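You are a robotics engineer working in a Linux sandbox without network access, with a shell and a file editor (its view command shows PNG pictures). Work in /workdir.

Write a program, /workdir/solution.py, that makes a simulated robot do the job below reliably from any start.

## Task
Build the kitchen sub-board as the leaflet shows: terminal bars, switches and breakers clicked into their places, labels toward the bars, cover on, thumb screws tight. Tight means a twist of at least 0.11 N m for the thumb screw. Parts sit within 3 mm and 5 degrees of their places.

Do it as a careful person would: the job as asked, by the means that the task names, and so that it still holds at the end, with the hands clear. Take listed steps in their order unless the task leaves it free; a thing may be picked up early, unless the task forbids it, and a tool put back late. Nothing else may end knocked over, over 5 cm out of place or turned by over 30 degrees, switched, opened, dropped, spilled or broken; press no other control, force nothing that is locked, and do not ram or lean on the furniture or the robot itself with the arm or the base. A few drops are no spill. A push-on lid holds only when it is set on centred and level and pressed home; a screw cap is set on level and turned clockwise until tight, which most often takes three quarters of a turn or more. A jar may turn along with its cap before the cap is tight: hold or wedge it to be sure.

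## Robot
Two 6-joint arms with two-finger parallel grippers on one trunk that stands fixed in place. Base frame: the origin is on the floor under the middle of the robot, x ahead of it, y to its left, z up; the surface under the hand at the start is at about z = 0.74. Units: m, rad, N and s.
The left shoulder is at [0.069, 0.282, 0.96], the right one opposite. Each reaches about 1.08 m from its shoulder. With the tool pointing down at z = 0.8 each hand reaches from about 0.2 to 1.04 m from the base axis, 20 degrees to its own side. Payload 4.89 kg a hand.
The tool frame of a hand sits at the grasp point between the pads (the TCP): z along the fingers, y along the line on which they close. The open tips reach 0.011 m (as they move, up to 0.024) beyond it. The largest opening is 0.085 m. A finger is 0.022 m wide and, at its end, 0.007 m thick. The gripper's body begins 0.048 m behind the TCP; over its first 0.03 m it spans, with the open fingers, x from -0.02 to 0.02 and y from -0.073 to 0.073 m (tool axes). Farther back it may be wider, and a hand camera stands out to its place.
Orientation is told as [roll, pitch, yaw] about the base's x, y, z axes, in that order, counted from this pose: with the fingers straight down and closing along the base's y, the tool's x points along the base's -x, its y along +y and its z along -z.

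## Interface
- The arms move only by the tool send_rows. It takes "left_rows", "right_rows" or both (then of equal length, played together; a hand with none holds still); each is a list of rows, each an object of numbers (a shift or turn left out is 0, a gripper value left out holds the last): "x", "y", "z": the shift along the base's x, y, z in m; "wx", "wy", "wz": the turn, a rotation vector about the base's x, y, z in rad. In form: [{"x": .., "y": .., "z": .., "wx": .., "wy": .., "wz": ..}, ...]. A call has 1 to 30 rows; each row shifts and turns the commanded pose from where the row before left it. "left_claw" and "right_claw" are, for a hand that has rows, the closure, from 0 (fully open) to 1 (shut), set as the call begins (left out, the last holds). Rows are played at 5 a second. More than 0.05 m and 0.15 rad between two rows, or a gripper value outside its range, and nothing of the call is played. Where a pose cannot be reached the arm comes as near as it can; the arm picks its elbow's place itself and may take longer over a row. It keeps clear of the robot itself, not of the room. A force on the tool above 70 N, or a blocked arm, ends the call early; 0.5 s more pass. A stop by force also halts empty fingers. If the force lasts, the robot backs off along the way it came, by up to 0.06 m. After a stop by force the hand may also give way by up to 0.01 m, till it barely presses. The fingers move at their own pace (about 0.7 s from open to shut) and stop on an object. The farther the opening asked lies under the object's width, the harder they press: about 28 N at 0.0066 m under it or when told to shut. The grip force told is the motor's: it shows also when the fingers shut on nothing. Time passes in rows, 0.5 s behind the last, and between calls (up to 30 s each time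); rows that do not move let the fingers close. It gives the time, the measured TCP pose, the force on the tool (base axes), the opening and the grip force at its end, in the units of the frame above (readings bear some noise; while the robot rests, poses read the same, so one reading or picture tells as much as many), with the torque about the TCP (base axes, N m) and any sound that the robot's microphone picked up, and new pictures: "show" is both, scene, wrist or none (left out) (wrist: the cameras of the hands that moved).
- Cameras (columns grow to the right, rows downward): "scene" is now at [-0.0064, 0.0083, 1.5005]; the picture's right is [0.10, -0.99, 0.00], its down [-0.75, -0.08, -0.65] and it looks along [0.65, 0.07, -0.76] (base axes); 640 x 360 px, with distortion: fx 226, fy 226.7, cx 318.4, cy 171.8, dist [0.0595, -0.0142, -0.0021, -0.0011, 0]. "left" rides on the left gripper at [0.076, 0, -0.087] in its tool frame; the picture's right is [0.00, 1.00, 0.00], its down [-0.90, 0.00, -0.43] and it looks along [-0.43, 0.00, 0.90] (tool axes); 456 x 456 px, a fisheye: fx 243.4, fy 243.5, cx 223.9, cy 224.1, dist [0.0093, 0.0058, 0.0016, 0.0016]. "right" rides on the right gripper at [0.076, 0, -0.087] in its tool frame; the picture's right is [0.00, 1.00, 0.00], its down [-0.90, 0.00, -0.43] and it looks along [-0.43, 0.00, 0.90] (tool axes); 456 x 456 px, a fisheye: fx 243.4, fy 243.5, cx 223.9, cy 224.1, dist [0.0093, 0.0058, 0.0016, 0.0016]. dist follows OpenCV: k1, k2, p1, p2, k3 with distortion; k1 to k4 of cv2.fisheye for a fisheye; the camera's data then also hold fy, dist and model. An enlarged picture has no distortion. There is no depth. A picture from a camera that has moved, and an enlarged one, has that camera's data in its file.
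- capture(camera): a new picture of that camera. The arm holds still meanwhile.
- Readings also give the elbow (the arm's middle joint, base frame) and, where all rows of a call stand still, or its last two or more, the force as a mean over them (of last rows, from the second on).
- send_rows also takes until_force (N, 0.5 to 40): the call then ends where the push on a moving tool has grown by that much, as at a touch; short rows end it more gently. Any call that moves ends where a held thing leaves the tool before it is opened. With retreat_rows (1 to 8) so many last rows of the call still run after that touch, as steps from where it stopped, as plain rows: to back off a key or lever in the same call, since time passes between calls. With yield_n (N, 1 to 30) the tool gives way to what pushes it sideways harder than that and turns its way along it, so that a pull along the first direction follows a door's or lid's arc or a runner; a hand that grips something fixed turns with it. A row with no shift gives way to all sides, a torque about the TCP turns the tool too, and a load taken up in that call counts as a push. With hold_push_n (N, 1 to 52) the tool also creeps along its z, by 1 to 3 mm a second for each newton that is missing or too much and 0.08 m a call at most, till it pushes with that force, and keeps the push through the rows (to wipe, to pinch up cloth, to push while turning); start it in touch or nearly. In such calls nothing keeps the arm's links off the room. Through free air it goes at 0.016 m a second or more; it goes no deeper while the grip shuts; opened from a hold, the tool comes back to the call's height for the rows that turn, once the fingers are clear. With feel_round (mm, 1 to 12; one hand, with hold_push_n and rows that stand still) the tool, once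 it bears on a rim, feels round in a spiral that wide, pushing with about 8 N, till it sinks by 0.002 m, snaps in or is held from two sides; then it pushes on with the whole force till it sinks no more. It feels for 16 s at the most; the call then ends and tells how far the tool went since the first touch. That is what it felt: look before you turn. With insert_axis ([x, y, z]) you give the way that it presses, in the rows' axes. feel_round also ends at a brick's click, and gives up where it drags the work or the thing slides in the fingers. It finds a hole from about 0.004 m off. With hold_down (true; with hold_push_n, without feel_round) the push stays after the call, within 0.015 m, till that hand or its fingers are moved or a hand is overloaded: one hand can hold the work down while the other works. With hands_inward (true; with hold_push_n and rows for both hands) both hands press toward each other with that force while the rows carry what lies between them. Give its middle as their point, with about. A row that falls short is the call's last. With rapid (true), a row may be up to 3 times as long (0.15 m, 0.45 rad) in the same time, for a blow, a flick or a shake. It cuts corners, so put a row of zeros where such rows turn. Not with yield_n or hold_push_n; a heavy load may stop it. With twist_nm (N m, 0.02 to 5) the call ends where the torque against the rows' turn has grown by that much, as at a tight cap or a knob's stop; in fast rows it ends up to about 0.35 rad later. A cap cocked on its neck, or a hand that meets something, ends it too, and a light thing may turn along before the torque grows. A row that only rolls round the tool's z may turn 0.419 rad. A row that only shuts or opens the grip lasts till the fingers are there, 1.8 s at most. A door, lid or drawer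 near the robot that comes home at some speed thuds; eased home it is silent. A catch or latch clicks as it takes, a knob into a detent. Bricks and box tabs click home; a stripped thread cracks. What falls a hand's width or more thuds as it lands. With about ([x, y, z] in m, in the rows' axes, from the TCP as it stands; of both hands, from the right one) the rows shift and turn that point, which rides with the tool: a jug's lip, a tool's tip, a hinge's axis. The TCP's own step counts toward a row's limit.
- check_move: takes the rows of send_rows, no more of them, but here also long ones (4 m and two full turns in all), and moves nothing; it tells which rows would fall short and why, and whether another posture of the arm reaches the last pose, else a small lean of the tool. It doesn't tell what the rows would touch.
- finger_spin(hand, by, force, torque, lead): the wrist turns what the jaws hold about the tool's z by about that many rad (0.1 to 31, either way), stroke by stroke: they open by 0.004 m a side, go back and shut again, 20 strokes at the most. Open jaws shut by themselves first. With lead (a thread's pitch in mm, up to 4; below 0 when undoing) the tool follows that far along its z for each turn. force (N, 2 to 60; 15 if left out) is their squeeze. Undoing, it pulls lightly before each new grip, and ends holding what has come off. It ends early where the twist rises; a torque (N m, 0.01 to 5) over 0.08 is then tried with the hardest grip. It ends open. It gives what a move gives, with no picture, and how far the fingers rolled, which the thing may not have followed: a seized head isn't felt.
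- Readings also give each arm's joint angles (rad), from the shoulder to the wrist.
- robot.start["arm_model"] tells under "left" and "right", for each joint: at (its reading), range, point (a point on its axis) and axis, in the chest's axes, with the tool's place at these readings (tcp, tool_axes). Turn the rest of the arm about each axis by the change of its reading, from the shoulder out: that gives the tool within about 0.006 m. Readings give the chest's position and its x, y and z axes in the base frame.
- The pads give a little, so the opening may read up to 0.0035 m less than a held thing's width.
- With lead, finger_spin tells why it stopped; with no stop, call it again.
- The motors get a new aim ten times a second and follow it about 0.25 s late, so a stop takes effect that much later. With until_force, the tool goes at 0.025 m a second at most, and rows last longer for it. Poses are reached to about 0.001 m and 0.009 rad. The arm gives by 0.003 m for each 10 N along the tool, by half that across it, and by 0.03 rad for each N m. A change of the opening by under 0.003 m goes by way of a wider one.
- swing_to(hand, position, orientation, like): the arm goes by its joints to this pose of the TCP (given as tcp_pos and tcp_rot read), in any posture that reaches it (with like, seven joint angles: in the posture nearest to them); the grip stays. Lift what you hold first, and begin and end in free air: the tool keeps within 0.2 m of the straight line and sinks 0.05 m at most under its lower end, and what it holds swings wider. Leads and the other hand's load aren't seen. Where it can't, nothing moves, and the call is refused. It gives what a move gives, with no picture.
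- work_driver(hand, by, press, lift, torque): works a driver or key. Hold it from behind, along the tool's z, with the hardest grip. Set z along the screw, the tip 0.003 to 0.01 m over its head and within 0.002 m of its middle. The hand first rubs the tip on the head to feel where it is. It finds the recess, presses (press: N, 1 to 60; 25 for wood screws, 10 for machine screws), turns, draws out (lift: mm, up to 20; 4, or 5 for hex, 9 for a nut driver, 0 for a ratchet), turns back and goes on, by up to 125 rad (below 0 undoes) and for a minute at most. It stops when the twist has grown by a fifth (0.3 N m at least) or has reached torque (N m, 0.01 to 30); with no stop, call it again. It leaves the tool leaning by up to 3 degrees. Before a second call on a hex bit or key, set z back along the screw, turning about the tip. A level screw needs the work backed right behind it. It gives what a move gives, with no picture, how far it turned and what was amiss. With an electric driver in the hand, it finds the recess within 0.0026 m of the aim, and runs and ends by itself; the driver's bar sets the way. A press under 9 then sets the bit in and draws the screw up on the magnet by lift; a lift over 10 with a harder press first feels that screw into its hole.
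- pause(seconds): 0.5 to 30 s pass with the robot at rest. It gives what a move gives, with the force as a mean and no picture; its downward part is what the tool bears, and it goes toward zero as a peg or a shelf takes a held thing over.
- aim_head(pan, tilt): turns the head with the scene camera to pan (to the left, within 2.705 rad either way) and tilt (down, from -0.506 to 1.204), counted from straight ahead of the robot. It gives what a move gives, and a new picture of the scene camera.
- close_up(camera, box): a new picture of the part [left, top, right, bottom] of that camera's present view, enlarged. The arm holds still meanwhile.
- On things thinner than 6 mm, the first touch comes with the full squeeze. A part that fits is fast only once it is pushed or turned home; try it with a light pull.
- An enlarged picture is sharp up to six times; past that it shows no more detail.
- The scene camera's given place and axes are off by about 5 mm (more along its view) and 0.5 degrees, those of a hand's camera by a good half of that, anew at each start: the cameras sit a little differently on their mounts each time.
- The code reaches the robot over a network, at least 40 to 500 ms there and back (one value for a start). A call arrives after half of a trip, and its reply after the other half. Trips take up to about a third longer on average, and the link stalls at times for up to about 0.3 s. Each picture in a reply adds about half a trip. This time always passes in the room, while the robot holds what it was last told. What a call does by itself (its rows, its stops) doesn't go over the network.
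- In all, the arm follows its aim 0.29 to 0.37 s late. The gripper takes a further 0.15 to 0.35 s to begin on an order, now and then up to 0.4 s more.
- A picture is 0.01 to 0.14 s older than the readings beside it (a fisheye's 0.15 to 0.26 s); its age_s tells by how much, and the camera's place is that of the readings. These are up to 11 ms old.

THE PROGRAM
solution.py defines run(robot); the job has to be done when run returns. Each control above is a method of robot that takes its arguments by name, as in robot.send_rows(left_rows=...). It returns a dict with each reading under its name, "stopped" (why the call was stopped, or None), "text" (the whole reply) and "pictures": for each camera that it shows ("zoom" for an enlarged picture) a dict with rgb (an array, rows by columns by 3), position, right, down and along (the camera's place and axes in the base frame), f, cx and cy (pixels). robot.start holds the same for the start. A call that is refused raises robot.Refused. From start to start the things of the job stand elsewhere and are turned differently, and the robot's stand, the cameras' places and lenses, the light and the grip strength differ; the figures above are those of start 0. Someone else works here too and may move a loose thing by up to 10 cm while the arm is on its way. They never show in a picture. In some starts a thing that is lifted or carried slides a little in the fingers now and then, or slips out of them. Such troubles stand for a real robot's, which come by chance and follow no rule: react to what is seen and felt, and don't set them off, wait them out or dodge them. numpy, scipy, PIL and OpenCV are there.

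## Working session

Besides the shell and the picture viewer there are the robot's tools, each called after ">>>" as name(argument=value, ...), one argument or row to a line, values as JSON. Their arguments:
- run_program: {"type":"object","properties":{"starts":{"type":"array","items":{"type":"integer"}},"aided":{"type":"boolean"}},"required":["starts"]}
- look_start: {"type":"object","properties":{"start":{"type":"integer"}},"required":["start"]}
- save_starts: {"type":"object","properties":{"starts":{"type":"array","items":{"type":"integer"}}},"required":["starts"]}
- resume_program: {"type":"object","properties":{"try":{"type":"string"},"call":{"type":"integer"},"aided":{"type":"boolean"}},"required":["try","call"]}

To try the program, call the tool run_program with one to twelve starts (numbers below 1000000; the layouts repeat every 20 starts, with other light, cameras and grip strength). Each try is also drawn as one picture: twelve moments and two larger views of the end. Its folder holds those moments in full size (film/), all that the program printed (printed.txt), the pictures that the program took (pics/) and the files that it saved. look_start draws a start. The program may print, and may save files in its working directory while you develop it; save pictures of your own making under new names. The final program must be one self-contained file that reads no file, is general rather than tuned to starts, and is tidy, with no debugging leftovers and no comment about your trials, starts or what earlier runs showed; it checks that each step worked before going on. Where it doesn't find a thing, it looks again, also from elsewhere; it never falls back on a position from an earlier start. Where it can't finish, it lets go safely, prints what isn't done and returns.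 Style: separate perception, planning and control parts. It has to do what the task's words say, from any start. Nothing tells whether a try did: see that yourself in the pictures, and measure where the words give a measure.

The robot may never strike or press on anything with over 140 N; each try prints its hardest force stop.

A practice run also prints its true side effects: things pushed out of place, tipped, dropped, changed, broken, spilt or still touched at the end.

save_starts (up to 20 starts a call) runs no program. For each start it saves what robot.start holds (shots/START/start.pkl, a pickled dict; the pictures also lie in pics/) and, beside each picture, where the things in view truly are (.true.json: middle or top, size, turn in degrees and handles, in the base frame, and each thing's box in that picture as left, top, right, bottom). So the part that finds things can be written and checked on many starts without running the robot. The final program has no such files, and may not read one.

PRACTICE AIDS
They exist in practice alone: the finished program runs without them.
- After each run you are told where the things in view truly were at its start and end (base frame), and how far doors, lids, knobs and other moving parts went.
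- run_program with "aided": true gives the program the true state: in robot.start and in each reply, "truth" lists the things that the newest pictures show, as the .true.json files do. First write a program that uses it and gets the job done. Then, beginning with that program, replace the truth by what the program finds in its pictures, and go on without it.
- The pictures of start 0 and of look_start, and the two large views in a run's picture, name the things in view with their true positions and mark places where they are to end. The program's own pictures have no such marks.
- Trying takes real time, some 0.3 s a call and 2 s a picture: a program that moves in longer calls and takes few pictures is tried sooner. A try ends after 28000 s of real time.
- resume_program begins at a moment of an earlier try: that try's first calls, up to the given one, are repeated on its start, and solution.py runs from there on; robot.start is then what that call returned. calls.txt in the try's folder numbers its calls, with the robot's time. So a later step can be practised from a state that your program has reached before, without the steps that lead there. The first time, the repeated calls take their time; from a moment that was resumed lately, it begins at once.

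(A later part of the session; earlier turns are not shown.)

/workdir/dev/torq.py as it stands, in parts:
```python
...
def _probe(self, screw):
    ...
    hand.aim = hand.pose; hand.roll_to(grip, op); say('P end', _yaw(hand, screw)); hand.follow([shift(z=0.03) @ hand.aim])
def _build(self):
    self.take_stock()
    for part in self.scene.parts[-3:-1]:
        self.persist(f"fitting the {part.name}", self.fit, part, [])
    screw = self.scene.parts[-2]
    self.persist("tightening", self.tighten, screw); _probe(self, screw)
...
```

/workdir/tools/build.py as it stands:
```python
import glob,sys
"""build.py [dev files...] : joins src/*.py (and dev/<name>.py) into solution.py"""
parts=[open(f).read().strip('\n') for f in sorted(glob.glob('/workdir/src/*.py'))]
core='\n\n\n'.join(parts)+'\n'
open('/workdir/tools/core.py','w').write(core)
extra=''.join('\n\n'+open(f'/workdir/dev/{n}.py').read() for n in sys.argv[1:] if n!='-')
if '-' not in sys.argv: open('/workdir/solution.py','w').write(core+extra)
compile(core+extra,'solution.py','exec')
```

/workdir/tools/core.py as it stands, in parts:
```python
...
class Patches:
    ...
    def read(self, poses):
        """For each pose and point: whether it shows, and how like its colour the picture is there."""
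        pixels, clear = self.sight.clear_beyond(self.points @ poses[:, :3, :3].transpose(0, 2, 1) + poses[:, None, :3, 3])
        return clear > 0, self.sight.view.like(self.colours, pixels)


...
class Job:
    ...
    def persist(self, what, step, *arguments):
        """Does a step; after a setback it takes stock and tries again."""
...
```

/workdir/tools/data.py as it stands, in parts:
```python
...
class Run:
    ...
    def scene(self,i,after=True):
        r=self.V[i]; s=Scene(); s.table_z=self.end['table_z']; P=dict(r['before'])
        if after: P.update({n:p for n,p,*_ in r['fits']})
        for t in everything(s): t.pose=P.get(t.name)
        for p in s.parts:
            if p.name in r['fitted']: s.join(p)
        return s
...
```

>>> run_program(
  starts=[533,526,536],
  aided=true,
)

```text
start 533: the program ran to its end; ended at 501 s after 171 calls; force stops 0; side effects: none; picture: runs/023_start533/film.png
truly, at the start (base frame, m): sub-board back box middle [0.553, 0.068, 0.775], turned 179.0 degrees; sub-board cover middle [0.496, 0.415, 0.775], turned -62.0 degrees; red main switch middle [0.589, -0.137, 0.787], turned 71.0 degrees; grey trip switch middle [0.801, -0.299, 0.778], turned 0.0 degrees; purple hob breaker middle [0.555, -0.235, 0.787], turned -90.0 degrees; orange oven breaker middle [0.695, -0.173, 0.787], turned -90.0 degrees; teal socket breaker middle [0.555, -0.297, 0.787], turned -90.0 degrees; yellow light breaker middle [0.695, -0.235, 0.787], turned -90.0 degrees; blue terminal bar middle [0.425, 0.226, 0.752], turned -13.0 degrees; green terminal bar middle [0.715, 0.28, 0.761], turned 77.0 degrees; thumb screw middle [0.674, 0.441, 0.763], turned -64.0 degrees; thumb screw middle [0.524, 0.233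, 0.754], turned 176.0 degrees; sub-board parts board middle [0.625, -0.235, 0.744], turned -90.0 degrees; sub-board parts board middle [0.625, 0.375, 0.753], turned -90.0 degrees; brown spares box tuck flap middle [0.86, -0.518, 0.741], turned to -0.0 degrees (shut 90.0, open 0.0); brown spares box left lid wing middle [0.739, -0.609, 0.741], turned to 0.0 degrees (shut 90.0, open 0.0)
truly, at the end (base frame, m): sub-board back box middle [0.552, 0.069, 0.775], turned 179.0 degrees; sub-board cover middle [0.563, 0.033, 0.806], turned -178.0 degrees; red main switch middle [0.589, -0.137, 0.787], turned 71.0 degrees; grey trip switch middle [0.801, -0.299, 0.778], turned 0.0 degrees; purple hob breaker middle [0.555, -0.235, 0.787], turned -90.0 degrees; orange oven breaker middle [0.695, -0.173, 0.787], turned -90.0 degrees; teal socket breaker middle [0.555, -0.297, 0.787], turned -90.0 degrees; yellow light breaker middle [0.695, -0.235, 0.787], turned -90.0 degrees; blue terminal bar middle [0.425, 0.226, 0.752], turned -13.0 degrees; green terminal bar middle [0.715, 0.28, 0.761], turned 77.0 degrees; thumb screw middle [0.674, 0.441, 0.763], turned -64.0 degrees; thumb screw middle [0.524, 0.233, 0.754], turned 176.0 degrees; sub-board parts board middle [0.625, -0.235, 0.744], turned -90.0 degrees; sub-board leaflet middle [0.92, 0.036, 0.873], turned -87.0 degrees; sub-board parts board middle [0.625, 0.375, 0.753], turned -90.0 degrees
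truly, parts that move: brown spares box tuck flap turns from 90 (shut) to 0 (open) degrees: -0 at the start, -0 to -0 on the way, -0 at the end; brown spares box left lid wing turns from 90 (shut) to 0 (open) degrees: 0 at the start, 0 to 0 on the way, 0 at the end; brown spares box left inner wall turns from 90 (shut) to 0 (open) degrees: 0 at the start, 0 to 0 on the way, 0 at the end; brown spares box lid turns from 90 (shut) to 0 (open) degrees: -0 at the start, -0 to -0 on the way, -0 at the end
fitting the cover: it is not in its seat
fitting the cover: it is not in its seat
fitting the cover: it slipped in the fingers
fitting the cover: there is no free way
Given up: fitting the cover
taking the hands away: there is no free way
The sub-board is built.

start 526: the program ran to its end; ended at 778 s after 252 calls; force stops 0; side effects: none; picture: runs/023_start526/film.png
truly, at the start (base frame, m): sub-board back box middle [0.554, 0.074, 0.775], turned -80.0 degrees; sub-board cover middle [0.557, 0.389, 0.776], turned -16.0 degrees; red main switch middle [0.624, -0.405, 0.784], turned 28.0 degrees; grey trip switch middle [0.684, -0.14, 0.787], turned -86.0 degrees; purple hob breaker middle [0.597, -0.256, 0.787], turned -88.0 degrees; orange oven breaker middle [0.735, -0.19, 0.787], turned -88.0 degrees; teal socket breaker middle [0.598, -0.318, 0.787], turned -88.0 degrees; yellow light breaker middle [0.736, -0.252, 0.787], turned -88.0 degrees; blue terminal bar middle [0.786, 0.235, 0.76], turned 67.0 degrees; green terminal bar middle [0.901, 0.493, 0.752], turned -71.0 degrees; thumb screw middle [0.771, 0.361, 0.763], turned 69.0 degrees; thumb screw middle [0.873, 0.324, 0.754], turned -133.0 degrees; sub-board parts board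 middle [0.661, 0.365, 0.753], turned -90.0 degrees; sub-board parts board middle [0.666, -0.254, 0.744], turned -88.0 degrees
truly, at the end (base frame, m): sub-board back box middle [0.554, 0.074, 0.775], turned -80.0 degrees; sub-board cover middle [0.559, 0.076, 0.8], turned -80.0 degrees; red main switch middle [0.624, -0.405, 0.784], turned 28.0 degrees; grey trip switch middle [0.684, -0.14, 0.787], turned -86.0 degrees; purple hob breaker middle [0.597, -0.256, 0.787], turned -88.0 degrees; orange oven breaker middle [0.735, -0.19, 0.787], turned -88.0 degrees; teal socket breaker middle [0.598, -0.318, 0.787], turned -88.0 degrees; yellow light breaker middle [0.736, -0.252, 0.787], turned -88.0 degrees; blue terminal bar middle [0.786, 0.235, 0.76], turned 67.0 degrees; green terminal bar middle [0.901, 0.493, 0.752], turned -71.0 degrees; thumb screw middle [0.771, 0.361, 0.763], turned 69.0 degrees; thumb screw middle [0.873, 0.324, 0.754], turned -133.0 degrees; blue hinge carton middle [0.58, -0.78, 0.749], turned 86.0 degrees
truly, parts that move: brown spares box tuck flap turns from 90 (shut) to 0 (open) degrees: -0 at the start, -0 to -0 on the way, -0 at the end; brown spares box left lid wing turns from 90 (shut) to 0 (open) degrees: 0 at the start, 0 to 0 on the way, 0 at the end; brown spares box lid turns from 90 (shut) to 0 (open) degrees: -0 at the start, -0 to -0 on the way, -0 at the end; brown spares box left back ear turns from 90 (shut) to 0 (open) degrees: 0 at the start, 0 to 0 on the way, 0 at the end; brown spares box left inner wall turns from 90 (shut) to 0 (open) degrees: 0 at the start, 0 to 0 on the way, 0 at the end
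fitting the cover: it is not in its seat
fitting the cover: it is not in its seat
fitting the cover: it is not in its seat
fitting the cover: the back box is not to be found
Given up: fitting the cover
The sub-board is built.

start 536: the program ran to its end; ended at 527 s after 218 calls; force stops 0; side effects: none; picture: runs/023_start536/film.png
truly, at the start (base frame, m): sub-board back box middle [0.577, 0.061, 0.775], turned -88.0 degrees; sub-board cover middle [0.452, 0.427, 0.775], turned -67.0 degrees; red main switch middle [0.547, -0.374, 0.784], turned 38.0 degrees; grey trip switch middle [0.442, -0.311, 0.784], turned 123.0 degrees; purple hob breaker middle [0.547, -0.229, 0.787], turned -92.0 degrees; orange oven breaker middle [0.689, -0.172, 0.787], turned -92.0 degrees; teal socket breaker middle [0.545, -0.291, 0.787], turned -92.0 degrees; yellow light breaker middle [0.687, -0.234, 0.787], turned -92.0 degrees; blue terminal bar middle [0.73, 0.47, 0.761], turned 92.0 degrees; green terminal bar middle [0.61, 0.521, 0.761], turned -139.0 degrees; thumb screw middle [0.705, 0.156, 0.754], turned -24.0 degrees; thumb screw middle [0.523, 0.251, 0.754], turned -160.0 degrees; sub-board parts board middle [0.605, 0.402, 0.753], turned -82.0 degrees; sub-board parts board middle [0.617, -0.232, 0.744], turned -92.0 degrees; sub-board leaflet middle [0.921, 0.085, 0.873], turned -91.0 degrees
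truly, at the end (base frame, m): sub-board back box middle [0.576, 0.061, 0.775], turned -88.0 degrees; sub-board cover middle [0.581, 0.061, 0.8], turned -88.0 degrees; red main switch middle [0.547, -0.374, 0.784], turned 38.0 degrees; grey trip switch middle [0.442, -0.311, 0.784], turned 123.0 degrees; purple hob breaker middle [0.547, -0.229, 0.787], turned -92.0 degrees; orange oven breaker middle [0.689, -0.172, 0.787], turned -92.0 degrees; teal socket breaker middle [0.545, -0.291, 0.787], turned -92.0 degrees; yellow light breaker middle [0.687, -0.234, 0.787], turned -92.0 degrees; blue terminal bar middle [0.73, 0.47, 0.761], turned 92.0 degrees; green terminal bar middle [0.61, 0.521, 0.761], turned -139.0 degrees; thumb screw middle [0.705, 0.156, 0.754], turned -24.0 degrees; thumb screw middle [0.523, 0.251, 0.754], turned -160.0 degrees; blue hinge carton middle [0.53, -0.78, 0.749], turned 86.0 degrees; brown spares box left inner wall middle [0.651, -0.805, 0.741], turned to 0.0 degrees (shut 90.0, open 0.0)
truly, parts that move: brown spares box tuck flap turns from 90 (shut) to 0 (open) degrees: -0 at the start, -0 to -0 on the way, -0 at the end; brown spares box lid turns from 90 (shut) to 0 (open) degrees: -0 at the start, -0 to -0 on the way, -0 at the end; brown spares box left lid wing turns from 90 (shut) to 0 (open) degrees: 0 at the start, 0 to 0 on the way, 0 at the end; brown spares box left back ear turns from 90 (shut) to 0 (open) degrees: 0 at the start, 0 to 0 on the way, 0 at the end; brown spares box left inner wall turns from 90 (shut) to 0 (open) degrees: 0 at the start, 0 to 0 on the way, 0 at the end
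fitting the cover: it is not in its seat
fitting the cover: it is not in its seat
fitting the cover: it is not in its seat
fitting the cover: it is not in its seat
Given up: fitting the cover
The sub-board is built.
```

```bash
cd /workdir; cat tools/resume.py; cat dev/res.py | cut -c1-200; grep -n "!!\|== \|TIGHT" runs/022_start536/log.txt | tail -5; grep -v "  see \|  spot" runs/023_start533/log.txt | awk '/== fitting the cover/{p=1} p' | cut -c1-200 | sed "s/'left_claw'/c/; s/'right_claw'/c/; s/'twist_nm'/tw/; s/'until_force'/uf/" | tail -42
```

```text
"""resume.py RUN what [dev...] : builds a solution that resumes a logged run at the step whose tag holds `what`"""
import sys,pickle,glob,subprocess,numpy as np
tag,what=sys.argv[1:3]
d=sorted(glob.glob('/workdir/runs/%s*'%tag))[-1]; L=pickle.load(open(d+'/log.pkl','rb'))
n,(t,st)=next((n,v) for n,v in L['states'].items() if what in v[0])
def plain(x):
    if isinstance(x,np.ndarray): return x.tolist()
    if isinstance(x,dict): return {k:plain(v) for k,v in x.items()}
    if isinstance(x,(list,tuple)): return [plain(v) for v in x]
    return float(x) if isinstance(x,np.floating) else x
open('/workdir/dev/res.py','w').write('RESUME_N = %d\nRESUME = %r\n'%(n,pickle.dumps(plain(st)).hex()))
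subprocess.run(['python','/workdir/tools/build.py','res','log',*sys.argv[3:]]); print(d,'call',n,t)
RESUME_N = 353
RESUME = '8004954e0f0000000000007d94288c05706f736573947d94288c086261636b20626f78945d94285d942847bfd756136fdeb3ba473fedcc0139b9acdf473f3abed1e5d01626473fe420e339839edb655d942847bfedcc000dbfbad747bfd756
292:289   636 == fitting the second thumb screw
320:319   690 == tightening the first thumb screw
321:319   690   TIGHTEN
384:384   862 == tightening the second thumb screw
385:384   862   TIGHTEN
 77   271   held True [-0.1 -0.0 -0.3] [2 -2 0]
 79   273     l 1 {uf: 4} [553.9 31.2 865.8] F [-0 -0 -2] Tz -0.03 w14.0 g27  
 80   279     l 29 {uf: 2.5} [553.2 30.7 841.1] F [1 0 -1] Tz 0.00 w14.0 g27 26: F changed by as much as was asked; t 
 80   279   pressed 2.2 [0.5 0.3 2.2]
 80   279   push True [-0.5 -0.3 2.2 0.1 1.2 -1.6]
 81   281     l 2 {c: 0.78} [553.4 28.4 842.2] F [1 -8 1] Tz 0.05 w19.9 g4  
 83   284     l 2 {c: 0.29} [553.6 31.5 868.0] F [0 1 1] Tz 0.02 w60.1 g0  
 84   284 !! fit it is not in its seat
 84   284   RECOVER
 87   292     l 2 {c: 0.0} [580.0 220.0 1089.8] F [-1 -0 -0] Tz -0.02 w85.2 g0  
103   321   FIND
110   343   plan right seat w13/27 tcp [0 37 64] z [0.00 0.00 -1.00] lean 0.15/0.00 roll -0.5/-0.6 0s
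113   362     r 2 {c: 0.68} [551.8 17.9 883.1] F [-0 0 0] Tz 0.01 w26.9 g0  
117   366     r 2 {uf: 4} [551.5 18.8 851.1] F [-0 -1 0] Tz -0.04 w26.9 g0  
118   368     r 4 {uf: 4} [551.5 21.6 832.1] F [-0 -0 0] Tz 0.00 w26.9 g0  
119   370     r 3 {c: 1.0} [551.5 21.5 832.1] F [0 -0 1] Tz -0.03 w13.9 g26  
120   372     r 6 {uf: 8} [551.2 21.3 856.6] F [0 -0 -1] Tz 0.01 w13.9 g27  
122   374   held True [-0.3 1.0 3.4] [-5 -1 5]
125   380     r 12 {uf: 4} [551.6 31.3 870.6] F [-1 -0 -2] Tz -0.06 w13.9 g27  
126   380   held True [0.0 0.1 -0.1] [4 -1 -2]
128   382     r 1 {uf: 4} [550.6 31.1 869.4] F [-0 0 -2] Tz 0.00 w13.9 g27  
129   389     r 29 {uf: 2.5} [550.6 31.4 843.1] F [0 0 -1] Tz 0.00 w13.9 g26 27: F changed by as much as was asked; t 
129   389   pressed 0.6 [0.6 -0.0 0.6]
129   389   push True [-0.6 0.1 0.6 -0.6 -1.3 0.3]
130   390     r 2 {c: 0.78} [550.9 29.6 844.0] F [-2 -6 2] Tz 0.02 w19.6 g4  
132   394     r 2 {c: 0.29} [550.5 31.5 865.6] F [-0 0 0] Tz -0.02 w60.2 g0  
133   394 !! fit it is not in its seat
133   394   RECOVER
146   427     r 2 {c: 0.0} [579.7 -119.9 1090.3] F [0 0 0] Tz -0.01 w84.8 g0  
153   438   FIND
160   465   plan right seat w13/27 tcp [0 37 64] z [0.00 0.00 -1.00] lean 0.15/0.00 roll -0.5/-0.6 0s
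163   488     r 2 {c: 0.68} [549.9 19.0 881.7] F [0 -0 -1] Tz 0.03 w27.4 g0  
167   492     r 2 {uf: 4} [551.0 17.8 850.7] F [-0 0 0] Tz -0.03 w27.4 g0  
168   494     r 5 {uf: 4} [551.1 20.8 831.4] F [0 -0 -0] Tz 0.00 w27.4 g0  
169   496     r 3 {c: 1.0} [551.1 20.8 831.4] F [0 -1 1] Tz 0.11 w14.0 g27  
170   498     r 6 {uf: 8} [550.4 20.6 856.3] F [-0 1 -2] Tz -0.02 w14.0 g27  
171   500     r 5 {} [553.7 32.0 931.5] F [1 -0 0] Tz 0.06 w0.0 g22 5: the held thing left the tool; the com 
171   500 !! insert it slipped in the fingers
171   500   RECOVER
171   500 !! route there is no free way
171   500 !! route there is no free way
171   500 cpu 211 wall 512
```

```bash
cd /workdir; python - <<'E'
s=open('dev/torq.py').read()
i=s.index('def _build'); s=s[:i]+'''def _build(self):
    for screw in self.scene.parts[-2:]:
        self.persist("tightening", self.tighten, screw); _probe(self, screw)
Job.build = _build
'''
open('dev/torq.py','w').write(s)
E
python tools/resume.py 022_start536 'tightening the first' torq; sed -n 318,323p runs/022_start536/calls.txt | cut -c1-160
```

```text
/workdir/runs/022_start536 call 319 tightening the first thumb screw
318 690.5 s send_rows
319 690.6 s close_up
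320 694.9 s send_rows
321 696.7 s send_rows
322 696.8 s close_up
323 700.3 s send_rows
```

>>> resume_program(
  try="022_start536",
  call=319,
  aided=true,
)

```text
start 536: the program ran to its end; ended at 2229 s after 581 calls; force stops 0; side effects: none; picture: runs/024_start536/film.png
truly, at the start (base frame, m): sub-board back box middle [0.577, 0.061, 0.775], turned -88.0 degrees; sub-board cover middle [0.452, 0.427, 0.775], turned -67.0 degrees; red main switch middle [0.547, -0.374, 0.784], turned 38.0 degrees; grey trip switch middle [0.442, -0.311, 0.784], turned 123.0 degrees; purple hob breaker middle [0.547, -0.229, 0.787], turned -92.0 degrees; orange oven breaker middle [0.689, -0.172, 0.787], turned -92.0 degrees; teal socket breaker middle [0.545, -0.291, 0.787], turned -92.0 degrees; yellow light breaker middle [0.687, -0.234, 0.787], turned -92.0 degrees; blue terminal bar middle [0.73, 0.47, 0.761], turned 92.0 degrees; green terminal bar middle [0.61, 0.521, 0.761], turned -139.0 degrees; thumb screw middle [0.705, 0.156, 0.754], turned -24.0 degrees; thumb screw middle [0.523, 0.251, 0.754], turned -160.0 degrees; sub-board parts board middle [0.605, 0.402, 0.753], turned -82.0 degrees; sub-board parts board middle [0.617, -0.232, 0.744], turned -92.0 degrees; sub-board leaflet middle [0.921, 0.085, 0.873], turned -91.0 degrees
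truly, at the end (base frame, m): sub-board back box middle [0.577, 0.061, 0.775], turned -88.0 degrees; sub-board cover middle [0.578, 0.061, 0.802], turned -88.0 degrees; red main switch middle [0.561, 0.114, 0.802], turned -88.0 degrees; grey trip switch middle [0.563, 0.078, 0.802], turned -88.0 degrees; purple hob breaker middle [0.564, 0.052, 0.802], turned -88.0 degrees; orange oven breaker middle [0.564, 0.034, 0.802], turned -88.0 degrees; teal socket breaker middle [0.565, 0.016, 0.802], turned -88.0 degrees; yellow light breaker middle [0.565, -0.002, 0.802], turned -88.0 degrees; thumb screw middle [0.705, 0.156, 0.754], turned -24.0 degrees; thumb screw middle [0.496, 0.206, 0.754], turned 119.0 degrees; blue hinge carton middle [0.53, -0.78, 0.749], turned 86.0 degrees; brown spares box left inner wall middle [0.651, -0.805, 0.741], turned to 0.0 degrees (shut 90.0, open 0.0)
truly, parts that move: brown spares box tuck flap turns from 90 (shut) to 0 (open) degrees: -0 at the start, -0 to -0 on the way, -0 at the end; brown spares box lid turns from 90 (shut) to 0 (open) degrees: -0 at the start, -0 to -0 on the way, -0 at the end; brown spares box left lid wing turns from 90 (shut) to 0 (open) degrees: 0 at the start, 0 to 0 on the way, 0 at the end; brown spares box left inner wall turns from 90 (shut) to 0 (open) degrees: 0 at the start, 0 to 0 on the way, 0 at the end; brown spares box left back ear turns from 90 (shut) to 0 (open) degrees: 0 at the start, 0 to 0 on the way, 0 at the end
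tightening: it does not get tight
tightening: it does not get tight
tightening: it does not get tight
tightening: it does not get tight
Given up: tightening
Not done: tightening the first thumb screw; tightening the second thumb screw
```

```bash
cd /workdir; cat > tools/lg.sh <<'E'
#!/bin/bash
# lg.sh RUN from to [nosee]
awk -v a=$2 -v b=$3 '$1>=a && $1<=b' /workdir/runs/$1*/log.txt | { if [ -n "$4" ]; then grep -v "  see \|  spot"; else cat; fi; } | sed -E "s/'(left|right)_claw'/c/; s/'twist_nm'/tw/; s/'until_force'/uf/; s/'hold_push_n'/hp/; s/F changed by as much as was asked; t/STOP/; s/ +/ /g; s/ Tz [-0-9.]+//; s/^ //" | cut -c1-150
E
chmod +x tools/lg.sh; grep -n "70 N\|above\|over 70" runs/022_start527/log.txt | head -3; tools/lg.sh 022_start527 222 232; echo; tools/lg.sh 022_start527 255 272; echo; tools/lg.sh 022_start527 370 478 x
```

```text
244:265   692     r 3 {'right_claw': 1.0} [556.9 -315.6 815.2] F [-1 0 1] Tz 0.00 w44.6 g45 1: F passed its limit at 70 N (the readi 
223 589 see socket br v72 e0.95 c0.80 s1.0 [555.0 -398.1 785.9] y-90.2 t0.4 | true d[-0.0 -1.1 -1.1] y-90 t0
225 591 see socket br v73 e0.92 c0.79 s1.0 [554.9 -398.1 786.0] y-90.0 t0.3 | true d[-0.1 -1.1 -1.0] y-90 t0
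226 592 r 2 {uf: 4} [554.8 -404.7 849.3] F [-1 0 -0] w60.0 g0 
227 595 r 7 {uf: 4} [553.1 -404.2 815.6] F [-0 0 -0] w60.0 g0 
228 597 r 3 {c: 1.0} [553.0 -404.2 815.9] F [0 -1 0] w44.9 g44 
229 599 r 6 {uf: 8} [555.5 -404.1 840.2] F [-0 -0 -1] w44.9 g44 
230 604 r 24 {} [559.2 -264.1 932.6] F [0 0 -0] w0.0 g36 16: the held thing left the tool; the co thud
230 604 !! insert it slipped in the fingers
230 604 RECOVER

257 673 spot socket br e0.90 c0.74 s1.0 [559.8 -310.3 786.3] y-126.9 t0.2 | true d[-0.2 -1.3 -0.7] y-127 t0 4s
257 673 plan right seat w45/59 tcp [6 0 68] z [0.00 0.00 -1.00] lean 0.00/0.00 roll 1.0/-2.2 1s
259 685 r 2 {c: 0.31} [555.2 -316.3 878.3] F [-0 -0 0] w58.4 g0 
260 685 see socket br v85 e0.92 c0.81 s1.0 [560.1 -310.1 786.1] y-126.8 t0.5 | true d[0.1 -1.1 -0.9] y-127 t0
262 687 see socket br v86 e0.96 c0.84 s1.0 [560.0 -310.4 785.8] y-126.9 t0.1 | true d[0.0 -1.4 -1.2] y-127 t0
263 689 r 2 {uf: 4} [556.5 -315.5 849.2] F [0 -1 0] w58.4 g0 
264 691 r 7 {uf: 4} [557.0 -315.8 814.7] F [0 0 -0] w58.4 g0 
265 692 r 3 {c: 1.0} [556.9 -315.6 815.2] F [-1 0 1] w44.6 g45 1: F passed its limit at 70 N (the readi 
266 695 r 6 {uf: 8} [556.5 -316.5 840.6] F [-0 -1 0] w46.2 g0 
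269 704 see socket br v87 e0.46 c0.33 s0.7 [566.0 -6.0 882.3] y84.3 t24.8 | true d[5.0 304.0 95.3] y-127 t0
269 704 held False [0.0 0.0 0.0] [0 0 0]
269 704 !! check_load it does not sit in the fingers as it should
269 704 RECOVER
270 708 r 11 {uf: 7} [566.8 13.2 951.1] F [0 0 1] w46.2 g0 
270 708 SET_DOWN
271 708 see socket br v88 e0.44 c0.31 s0.7 [565.0 0.7 904.1] y84.4 t28.0 | true d[4.0 310.7 117.1] y-127 t0
271 708 held False [0.0 0.0 0.0] [-0 -0 -0]

371 957 l 1 {uf: 4} [512.2 -31.6 866.6] F [0 0 -2] w14.1 g45 
372 960 l 29 {uf: 2.5} [511.2 -30.8 860.7] F [-1 0 -1] w14.1 g44 9: STOPh 
372 960 pressed 20.9 [1.0 1.2 20.9]
373 961 l 4 {uf: 7} [511.9 -31.9 867.5] F [-0 1 -2] w14.1 g45 
373 961 push False [-0.4 0.2 27.7 -2.5 3.1 -2.2]
374 962 l 1 {uf: 4} [511.5 -32.9 867.0] F [-0 -0 -2] w14.1 g45 
375 962 held True [0.0 -0.1 0.1] [-2 1 1]
377 965 l 1 {uf: 4} [512.3 -34.3 866.3] F [0 1 -2] w14.1 g45 
378 967 l 29 {uf: 2.5} [513.8 -33.5 861.6] F [-1 -1 -2] w14.1 g45 9: STOPh 
378 967 pressed 21.6 [-0.9 -0.9 21.5]
379 969 l 3 {uf: 7} [512.7 -33.3 866.3] F [-1 0 -2] w14.1 g45 
379 969 push False [-0.1 -0.8 26.3 -2.3 3.5 3.7]
380 970 l 1 {uf: 4} [512.8 -33.3 866.3] F [0 -1 -2] w14.1 g44 
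381 970 held True [-0.0 0.1 -0.0] [2 1 -0]
383 972 l 1 {uf: 4} [510.9 -32.6 866.5] F [0 0 -1] w14.1 g45 
384 974 l 29 {uf: 2.5} [511.4 -32.6 860.4] F [-0 -0 -2] w14.1 g45 8: STOPh 
384 974 pressed 21.1 [-0.0 0.9 21.2]
385 976 l 3 {uf: 7} [511.0 -32.7 866.8] F [0 0 -2] w14.1 g45 
385 976 push False [-1.4 0.1 27.5 -0.6 -1.8 -3.5]
386 977 l 1 {uf: 4} [511.0 -32.7 867.0] F [-0 -0 -2] w14.1 g45 
387 977 held True [0.0 -0.1 0.1] [-0 -1 -0]
389 980 l 1 {uf: 4} [513.7 -31.3 866.2] F [0 0 -2] w14.1 g45 
390 982 l 29 {uf: 2.5} [513.6 -32.4 861.2] F [0 -0 -2] w14.1 g45 8: STOPh 
390 982 pressed 20.9 [-0.2 -1.3 21.0]
391 984 l 4 {uf: 7} [513.0 -32.2 867.6] F [0 0 -2] w14.1 g45 
391 984 push False [0.7 -0.1 27.3 1.3 -2.6 -2.6]
392 985 l 1 {uf: 4} [511.9 -32.0 867.6] F [-1 -0 -3] w14.1 g45 
393 985 held True [0.1 0.0 0.0] [1 1 -0]
395 988 l 1 {uf: 4} [512.0 -32.1 865.8] F [-0 -0 -2] w14.1 g45 
396 990 l 29 {uf: 2.5} [511.8 -31.8 860.6] F [1 -0 -2] w14.1 g45 8: STOPh 
396 990 pressed 21.2 [0.7 0.9 21.1]
397 992 l 3 {uf: 7} [512.1 -31.3 866.6] F [0 1 -2] w14.1 g45 
397 992 push False [-0.5 1.0 27.2 0.1 1.2 5.7]
398 993 l 1 {uf: 4} [512.8 -32.6 866.8] F [-0 1 -2] w14.1 g44 
399 993 held True [-0.0 -0.1 -0.0] [-1 -3 -0]
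401 996 l 1 {uf: 4} [512.0 -31.2 867.1] F [-0 -0 -3] w14.1 g44 
402 998 l 28 {uf: 2.5} [512.0 -31.7 860.5] F [-0 1 -2] w14.1 g45 8: STOPh 
402 998 pressed 20.6 [0.8 0.6 20.6]
403 1000 l 4 {uf: 7} [511.7 -31.4 866.8] F [0 -0 -2] w14.1 g44 
403 1000 push False [-0.8 1.1 26.9 3.2 -0.2 -2.6]
404 1001 l 1 {uf: 4} [511.4 -32.5 866.6] F [1 -0 -2] w14.1 g45 
405 1001 held True [0.0 -0.0 0.0] [-0 3 1]
407 1004 l 2 {uf: 4} [513.9 -34.2 865.9] F [-1 0 -1] w14.1 g44 
408 1006 l 29 {uf: 2.5} [514.5 -33.9 861.2] F [0 1 -2] w14.1 g45 7: STOPh 
408 1006 pressed 22.2 [-1.4 -1.6 22.2]
409 1008 l 3 {uf: 7} [514.5 -33.9 865.9] F [-0 -1 -2] w14.1 g44 
409 1008 push False [1.4 -1.4 26.9 -4.2 -1.3 2.2]
410 1009 l 1 {uf: 4} [513.0 -32.4 865.1] F [0 0 -2] w14.1 g45 
411 1009 held True [-0.0 0.0 0.0] [1 -0 -0]
413 1011 l 1 {uf: 4} [513.1 -31.6 865.3] F [1 0 -2] w14.1 g45 
414 1013 l 29 {uf: 2.5} [513.1 -31.4 861.2] F [0 1 -2] w14.1 g45 7: STOPh 
414 1013 pressed 22.0 [1.0 -0.3 22.0]
415 1014 l 3 {uf: 7} [513.7 -31.6 865.4] F [1 0 -3] w14.1 g45 
415 1014 push False [0.9 0.9 26.2 -4.9 -0.4 2.9]
416 1015 l 1 {uf: 4} [512.4 -32.0 866.1] F [0 1 -2] w14.1 g45 
417 1015 held True [-0.0 0.0 -0.0] [-0 -1 -0]
419 1018 l 1 {uf: 4} [512.1 -32.9 866.5] F [0 -0 -2] w14.1 g45 
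420 1020 l 28 {uf: 2.5} [512.1 -34.0 860.5] F [-0 0 -1] w14.1 g44 8: STOPh 
420 1020 pressed 21.1 [-1.3 0.2 21.2]
421 1021 l 3 {uf: 7} [511.8 -33.8 865.2] F [-0 -1 -2] w14.1 g45 
421 1021 push False [-0.8 -1.2 25.8 2.9 -1.1 -6.4]
422 1022 l 1 {uf: 4} [512.5 -31.8 866.7] F [0 -0 -2] w14.1 g44 
423 1022 held True [0.1 -0.0 0.1] [-0 0 0]
425 1024 l 1 {uf: 4} [512.9 -30.7 866.1] F [-0 -1 -2] w14.1 g45 
426 1027 l 29 {uf: 2.5} [513.7 -31.9 861.4] F [-0 0 -2] w14.1 g44 7: STOPh 
426 1027 pressed 22.2 [1.2 -0.9 22.2]
427 1028 l 3 {uf: 7} [513.9 -31.0 865.9] F [-0 -0 -2] w14.1 g45 
427 1028 push False [1.2 1.6 26.7 3.2 0.3 3.5]
428 1029 l 1 {uf: 4} [512.3 -31.4 866.2] F [-1 -0 -1] w14.1 g45 
429 1029 held True [-0.0 -0.0 0.1] [-1 1 0]
431 1032 l 1 {uf: 4} [511.9 -33.1 865.8] F [-1 -1 -2] w14.1 g45 
432 1034 l 29 {uf: 2.5} [511.7 -33.2 860.9] F [-0 1 -2] w14.1 g45 9: STOPh 
432 1034 pressed 21.5 [-0.5 1.0 21.5]
433 1035 l 3 {uf: 7} [511.4 -32.9 866.6] F [0 0 -2] w14.1 g45 
433 1035 push False [-1.4 -0.4 27.2 -3.8 2.6 -3.2]
433 1035 !! insert it does not go into its seat
433 1035 RECOVER
434 1038 l 11 {uf: 7} [511.5 -33.3 885.6] F [1 0 -1] w14.1 g45 
434 1038 SET_DOWN
436 1040 held True [0.0 -0.0 -0.1] [1 -3 -1]
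440 1059 l 7 {uf: 3} [526.5 369.4 814.1] F [-1 -0 -3] w14.1 g44 7: STOPh 
441 1061 l 2 {c: 0.78} [526.5 369.4 814.2] F [0 -0 1] w18.6 g0 
446 1076 l 2 {c: 0.0} [579.3 222.6 1089.7] F [1 0 0] w85.3 g0 
456 1098 r 2 {c: 0.0} [578.2 -121.8 1091.2] F [0 0 -0] w85.3 g0 
463 1109 plan left seat w13/27 tcp [0 37 64] z [0.00 0.00 -1.00] lean 0.04/0.00 roll 2.0/-1.1 0s
466 1129 l 2 {c: 0.68} [524.0 367.3 876.2] F [0 -0 -0] w27.3 g0 
470 1133 l 2 {uf: 4} [525.1 369.0 834.7] F [0 0 0] w27.3 g0 
471 1135 l 5 {uf: 4} [525.5 367.9 813.3] F [1 -0 0] w27.3 g0 
472 1137 l 3 {c: 1.0} [525.5 367.9 813.3] F [-0 -0 2] w13.9 g45 
473 1139 l 6 {uf: 8} [526.4 368.7 839.4] F [-0 -1 -1] w13.9 g45 
474 1145 l 24 {} [522.1 273.2 928.4] F [-1 -0 -0] w0.1 g36 16: the held thing left the tool; the co thud
474 1145 !! insert it slipped in the fingers
474 1145 RECOVER
477 1154 l 2 {c: 0.0} [578.1 222.2 1089.3] F [-0 0 -1] w85.0 g0 
```

```bash
cd /workdir; sed -n 265,266p runs/022_start527/calls.txt; tools/lg.sh 022_start527 335 378 | grep "see\|plan\|JOIN\|==\|held\|pressed"; echo; tools/lg.sh 022_start527 474 560 | grep "see\|plan\|JOIN\|==\|held\|pressed\|!!\|spot"; grep JOIN runs/022_start527/log.txt; grep " cal " runs/022_start527/log.txt
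```

```text
265 692.5 s send_rows
266 694.6 s send_rows
336 881 see light bre v109 e0.94 c0.59 s0.8 [568.7 26.5 901.3] y85.2 t0.0 | true d[0.7 -0.5 -0.7] y85 t0
336 881 held True [-1.1 -0.3 0.6] [-1 3 -3]
337 881 see back box v110 e0.78 c0.53 s0.5 [549.4 -35.1 775.3] y84.9 t0.0 | true d[0.4 -0.1 0.3] y85 t0
340 889 see light bre v111 e0.97 c0.56 s0.8 [570.8 29.6 812.2] y84.7 t0.0 | true d[0.8 -0.4 -1.8] y85 t0
340 889 held True [-0.2 0.1 0.2] [-1 0 -0]
341 889 see back box v112 e0.65 c0.57 s0.4 [549.9 -35.0 775.8] y84.9 t0.2 | true d[0.9 0.0 0.8] y85 t0
343 895 pressed -1.4 [0.8 0.2 -1.3]
347 900 see back box v113 e0.77 c0.63 s0.7 [549.8 -35.0 775.6] y84.8 t0.1 | true d[-0.2 -0.0 0.6] y85 t0
347 900 see light bre v113 e0.91 c0.58 s1.0 [569.7 26.9 801.2] y84.7 t0.0 | true d[-0.3 -1.1 -0.8] y85 t1
347 900 JOIN light breaker [0.4 -0.0 -0.5 1.5 4.6 -0.6]
347 900 == fitting the cover
347 900 plan left seat w13/27 tcp [0 37 64] z [0.00 0.00 -1.00] lean 0.02/0.00 roll 2.0/-1.1 1s
351 916 see cover v114 e0.86 c0.72 s0.9 [496.1 350.6 777.3] y-57.6 t0.2 | true d[0.1 -0.4 1.3] y-58 t0
353 919 see cover v115 e0.88 c0.62 s0.9 [496.1 350.7 777.5] y-57.6 t0.2 | true d[0.1 -0.3 1.5] y-58 t0
361 941 see cover v116 e0.78 c0.64 s0.8 [549.7 -36.2 890.5] y85.0 t0.5 | true d[-1.3 -0.2 0.5] y85 t0
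361 941 held True [0.6 -0.3 0.5] [-2 -2 -1]
362 941 see back box v117 e0.61 c0.60 s0.3 [548.6 -35.3 775.6] y84.5 t0.1 | true d[-1.4 -0.3 0.6] y85 t0
366 951 see cover v118 e0.76 c0.67 s0.8 [548.7 -35.5 837.1] y84.8 t0.5 | true d[-1.3 -0.5 0.1] y85 t0
366 951 held True [0.1 0.0 0.1] [-2 2 -1]
367 951 see back box v119 e0.66 c0.60 s0.3 [549.2 -35.3 775.3] y84.9 t0.0 | true d[-0.8 -0.3 0.3] y85 t0
369 954 see cover v120 e0.76 c0.62 s0.8 [549.7 -36.0 828.9] y84.8 t0.0 | true d[-1.3 -0.0 0.9] y85 t1
369 954 held True [-0.1 0.0 -0.2] [2 -1 1]
370 954 see back box v121 e0.66 c0.68 s0.3 [548.8 -34.9 775.8] y84.9 t0.1 | true d[-1.2 0.1 0.8] y85 t0
372 960 pressed 20.9 [1.0 1.2 20.9]
375 962 see cover v122 e0.78 c0.67 s0.8 [548.2 -37.3 829.7] y84.8 t0.0 | true d[-0.8 -0.3 0.7] y85 t0
375 962 held True [0.0 -0.1 0.1] [-2 1 1]
376 962 see back box v123 e0.65 c0.72 s0.3 [549.2 -35.2 775.8] y85.0 t0.1 | true d[-0.8 -0.2 0.8] y85 t0
378 967 pressed 21.6 [-0.9 -0.9 21.5]

474 1145 l 24 {} [522.1 273.2 928.4] F [-1 -0 -0] w0.1 g36 16: the held thing left the tool; the co thud
474 1145 !! insert it slipped in the fingers
493 1185 see back box v**** e0.74 c0.59 s1.0 [549.4 -36.2 776.0] y84.7 t0.0 | true d[-0.6 -1.2 1.0] y85 t0
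493 1185 see cover v153 e0.28 c0.49 s0.9 [493.6 312.1 869.0] y-93.7 t4.4 | true d[15.6 5.1 94.0] y-93 t3
493 1185 see first thu v***** e0.73 c0.68 s1.0 [768.3 363.3 752.6] y15.5 t0.1 | true d[-0.7 -0.7 -1.4] y47 t0
493 1185 see second th v***** e0.75 c0.71 s1.0 [634.6 178.8 761.3] y26.4 t0.1 | true d[-0.4 -1.2 -1.7] y93 t0
500 1210 spot cover e0.88 c0.72 s1.0 [476.7 306.2 775.8] y-93.2 t3.7 | true d[-1.3 -0.8 0.8] y-93 t3 5s
500 1210 plan left seat w13/27 tcp [0 37 64] z [0.00 0.00 -1.00] lean 0.06/0.00 roll 1.5/-1.1 0s
503 1225 see cover v164 e0.81 c0.71 s0.9 [477.1 305.9 775.4] y-93.1 t3.4 | true d[-0.9 -1.1 0.4] y-93 t3
505 1227 see cover v165 e0.84 c0.54 s0.9 [477.4 306.5 775.1] y-93.3 t3.2 | true d[-0.6 -0.5 0.1] y-93 t3
512 1248 see cover v166 e0.77 c0.67 s0.8 [549.0 -35.4 886.6] y84.8 t0.5 | true d[-1.0 -0.4 0.6] y85 t0
512 1248 held True [0.5 -0.6 4.6] [6 -3 -1]
513 1248 see back box v167 e0.60 c0.58 s0.3 [548.8 -35.4 774.9] y84.6 t0.0 | true d[-1.2 -0.4 -0.1] y85 t0
515 1252 see cover v168 e0.78 c0.58 s0.8 [548.4 -34.9 890.9] y84.8 t0.6 | true d[-0.6 0.1 -0.1] y85 t0
515 1252 held True [0.1 -0.1 0.1] [-2 -2 -0]
516 1252 see back box v169 e0.57 c0.63 s0.3 [548.5 -35.3 775.6] y84.5 t0.1 | true d[-1.5 -0.3 0.6] y85 t0
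519 1260 see cover v170 e0.79 c0.70 s0.8 [548.4 -35.7 831.2] y84.3 t0.4 | true d[-0.6 0.3 0.2] y84 t0
519 1260 held True [-0.1 -0.0 -0.1] [1 0 -0]
520 1260 see back box v171 e0.74 c0.62 s0.3 [549.1 -35.3 775.3] y84.8 t0.0 | true d[-0.9 -0.3 0.3] y85 t0
522 1264 pressed 22.0 [0.4 -0.2 22.0]
525 1267 see cover v172 e0.76 c0.62 s0.8 [549.1 -37.6 828.6] y84.8 t0.2 | true d[-0.9 0.4 0.6] y85 t0
525 1267 held True [0.1 0.1 0.0] [-0 -0 -0]
526 1267 see back box v173 e0.74 c0.68 s0.3 [549.3 -35.5 774.9] y85.0 t0.0 | true d[-0.7 -0.5 -0.1] y85 t0
528 1271 pressed 21.9 [0.6 -0.1 22.0]
531 1274 see cover v174 e0.78 c0.70 s0.8 [549.4 -36.3 827.9] y84.8 t0.8 | true d[-0.6 -0.3 -0.1] y85 t0
531 1274 held True [-0.0 -0.0 0.1] [0 3 1]
532 1274 see back box v175 e0.72 c0.70 s0.3 [549.0 -35.2 775.3] y85.0 t0.0 | true d[-1.0 -0.2 0.3] y85 t0
534 1278 pressed 21.0 [-0.5 -0.1 21.0]
537 1281 see cover v176 e0.80 c0.66 s0.8 [548.1 -35.6 829.9] y85.3 t1.0 | true d[-0.9 -0.6 -0.1] y85 t0
537 1281 held True [0.1 -0.0 0.1] [-2 0 0]
538 1281 see back box v177 e0.69 c0.64 s0.3 [548.8 -34.9 776.1] y84.8 t0.1 | true d[-1.2 0.1 1.1] y85 t0
540 1286 pressed 21.0 [-0.0 0.4 20.9]
543 1289 see cover v178 e0.76 c0.65 s0.8 [548.4 -36.6 830.5] y84.8 t1.1 | true d[-0.6 0.4 0.5] y85 t0
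543 1289 held True [0.1 0.0 -0.1] [1 -1 -0]
544 1289 see back box v179 e0.70 c0.67 s0.3 [548.8 -34.9 776.0] y84.9 t0.1 | true d[-1.2 0.1 1.0] y85 t0
546 1294 pressed 21.3 [-0.0 -0.7 21.2]
549 1297 see cover v180 e0.76 c0.69 s0.8 [549.3 -36.5 829.8] y84.8 t1.3 | true d[-0.7 -0.5 0.8] y85 t0
549 1297 held True [-0.0 0.0 0.0] [1 0 -0]
550 1297 see back box v181 e0.71 c0.68 s0.3 [549.1 -35.1 775.3] y85.0 t0.0 | true d[-0.9 -0.1 0.3] y85 t0
552 1301 pressed 21.4 [-0.4 0.4 21.3]
555 1304 see cover v182 e0.79 c0.65 s0.8 [549.0 -36.6 829.0] y85.3 t1.3 | true d[-1.0 0.4 -0.0] y85 t0
555 1304 held True [-0.0 -0.0 0.1] [-1 1 0]
556 1304 see back box v183 e0.69 c0.69 s0.3 [549.2 -34.9 775.0] y85.0 t0.0 | true d[-0.8 0.1 0.0] y85 t0
558 1309 pressed 14.5 [1.8 0.5 14.3]
 76   256   JOIN blue terminal bar [-0.1 0.0 0.5 -0.8 -4.2 -4.3]
 98   295   JOIN green terminal bar [0.1 -0.0 0.9 -3.2 -6.6 -3.2]
151   426   JOIN main switch [0.3 -0.0 0.1 -1.5 -13.4 -0.6]
173   470   JOIN trip switch [-0.3 -0.0 -0.5 2.9 3.2 1.7]
197   523   JOIN hob breaker [-0.3 0.0 -0.7 3.0 -3.7 -2.2]
220   575   JOIN oven breaker [0.2 -0.1 -0.6 -1.5 9.9 -1.2]
324   844   JOIN socket breaker [-0.5 0.0 -0.6 2.7 6.5 0.8]
347   900   JOIN light breaker [0.4 -0.0 -0.5 1.5 4.6 -0.6]
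564  1326   JOIN cover [-0.2 0.2 1.8 -48.2 3.0 -0.8]
593  1382   JOIN first thumb screw [1.0 0.8 0.6 -1.7 -4.3 0.2]
629  1449   JOIN second thumb screw [0.2 0.9 -0.2 6.4 4.2 2.8]
 35   101   cal True 6 [-2.5 1.4 1.6 -7.3 -1.5 -4.5] [548.3 -35.5 775.7] y84.9 t0.0 | true d[-0.7 -0.5 0.7] y85 t0
 48   144   cal True 6 [-2.1 -0.4 0.2 -1.2 -3.5 -1.9] [549.2 -35.4 774.7] y84.9 t0.0 | true d[0.2 -0.4 -0.3] y85 t0
```

```bash
cd /workdir; for d in runs/019_* runs/022_*; do echo "$(basename $d): $(awk '/== fitting the cover/{p=1} /JOIN cover/{p=0} p && /pressed/{printf "%s%s,%s] %s; ", "", $5, $6, $4}' $d/log.txt | cut -c1-230)"; done; echo; for d in runs/022_*; do echo "$(basename $d): $(awk '/== fitting/{printf "|"} /  push /{printf "%s", ($4=="True")?"+":"-"}' $d/log.txt)"; done
```

```text
019_start400: 
019_start401: [0.4,0.1] 1.9; 
019_start402: 
019_start404: [0.6,0.5] 6.6; 
019_start405: [0.4,-0.1] 0.4; 
019_start407: 
019_start408: [0.2,-0.6] 21.7; [0.8,0.8] 20.4; [-0.7,-0.9] 21.1; [0.1,0.9] 7.6; 
019_start410: [-0.8,-0.2] 22.6; [1.0,-0.4] 5.9; 
019_start411: [0.3,0.5] 21.8; [0.4,0.7] 20.1; [-0.8,-0.2] -0.3; 
019_start412: 
019_start414: [-0.0,-0.6] 1.7; 
019_start418: [0.2,0.2] 7.1; 
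022_start520: [0.7,-0.5] 21.8; [0.1,0.8] 21.3; [-0.8,-0.0] 6.5; 
022_start522: [-0.5,0.1] 0.5; 
022_start523: [-0.1,0.1] 22.6; [1.2,-0.3] 22.2; [-0.9,0.4] 22.8; [-0.5,0.6] 8.6; 
022_start524: [-0.5,-0.1] 22.2; [1.3,-0.4] 22.3; [-1.0,0.1] 1.9; 
022_start526: [-0.2,0.7] 7.2; 
022_start527: [1.0,1.2] 20.9; [-0.9,-0.9] 21.6; [-0.0,0.9] 21.1; [-0.2,-1.3] 20.9; [0.7,0.9] 21.2; [0.8,0.6] 20.6; [-1.4,-1.6] 22.2; [1.0,-0.3] 22.0; [-1.3,0.2] 21.1; [1.2,-0.9] 22.2; [-0.5,1.0] 21.5; [0.4,-0.2] 22.0; [0.6,-0.1] 21.9; [-0.5,-0.
022_start529: [0.5,-0.3] 6.3; 
022_start532: [0.0,-0.0] 19.9; [0.4,0.3] 20.4; [-1.0,-0.5] 21.2; [-0.1,0.2] 21.3; [-0.0,-0.5] 7.7; 
022_start533: [-0.3,-0.6] 23.0; [-0.0,0.2] 22.3; [-0.5,-0.1] 0.9; 
022_start535: [-0.4,-0.5] 21.7; [0.6,0.3] 21.9; [-0.5,-0.4] 22.2; [0.6,0.7] 1.0; 
022_start536: [0.0,0.3] 0.7; 
022_start537: [0.6,1.4] 22.6; [0.6,-0.7] 1.7; 

022_start520: |+|+|+|+|+|+|+|+|--+|+|+
022_start522: |+|+|+|+|+|+|+|+|+|+|+
022_start523: |+|+|+|+|+|+|+|+|---+|--+|+
022_start524: |+|+|-+|+|+|+|+|+|--+|--+|++---+
022_start526: |+|+|+|+|+|+|+|+|+|--+|+
022_start527: |+|+|+|+|+|+|+|+|-----------------+|+|-+
022_start529: |+|+|+|+|+|+|+|+|+|+|--+
022_start532: |+|+|+|+|+|+|+|+|----+|+|---+
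022_start533: |+|+|+|+|+|+|+|+|--+|+|+
022_start535: |+|+|+|+|-+|+|+|+|---+|--+|+
022_start536: |+|+|+|+|+|+|+|+|+|+|+
022_start537: |+|+|+|+|+|+|+|+|-+|+|+
```

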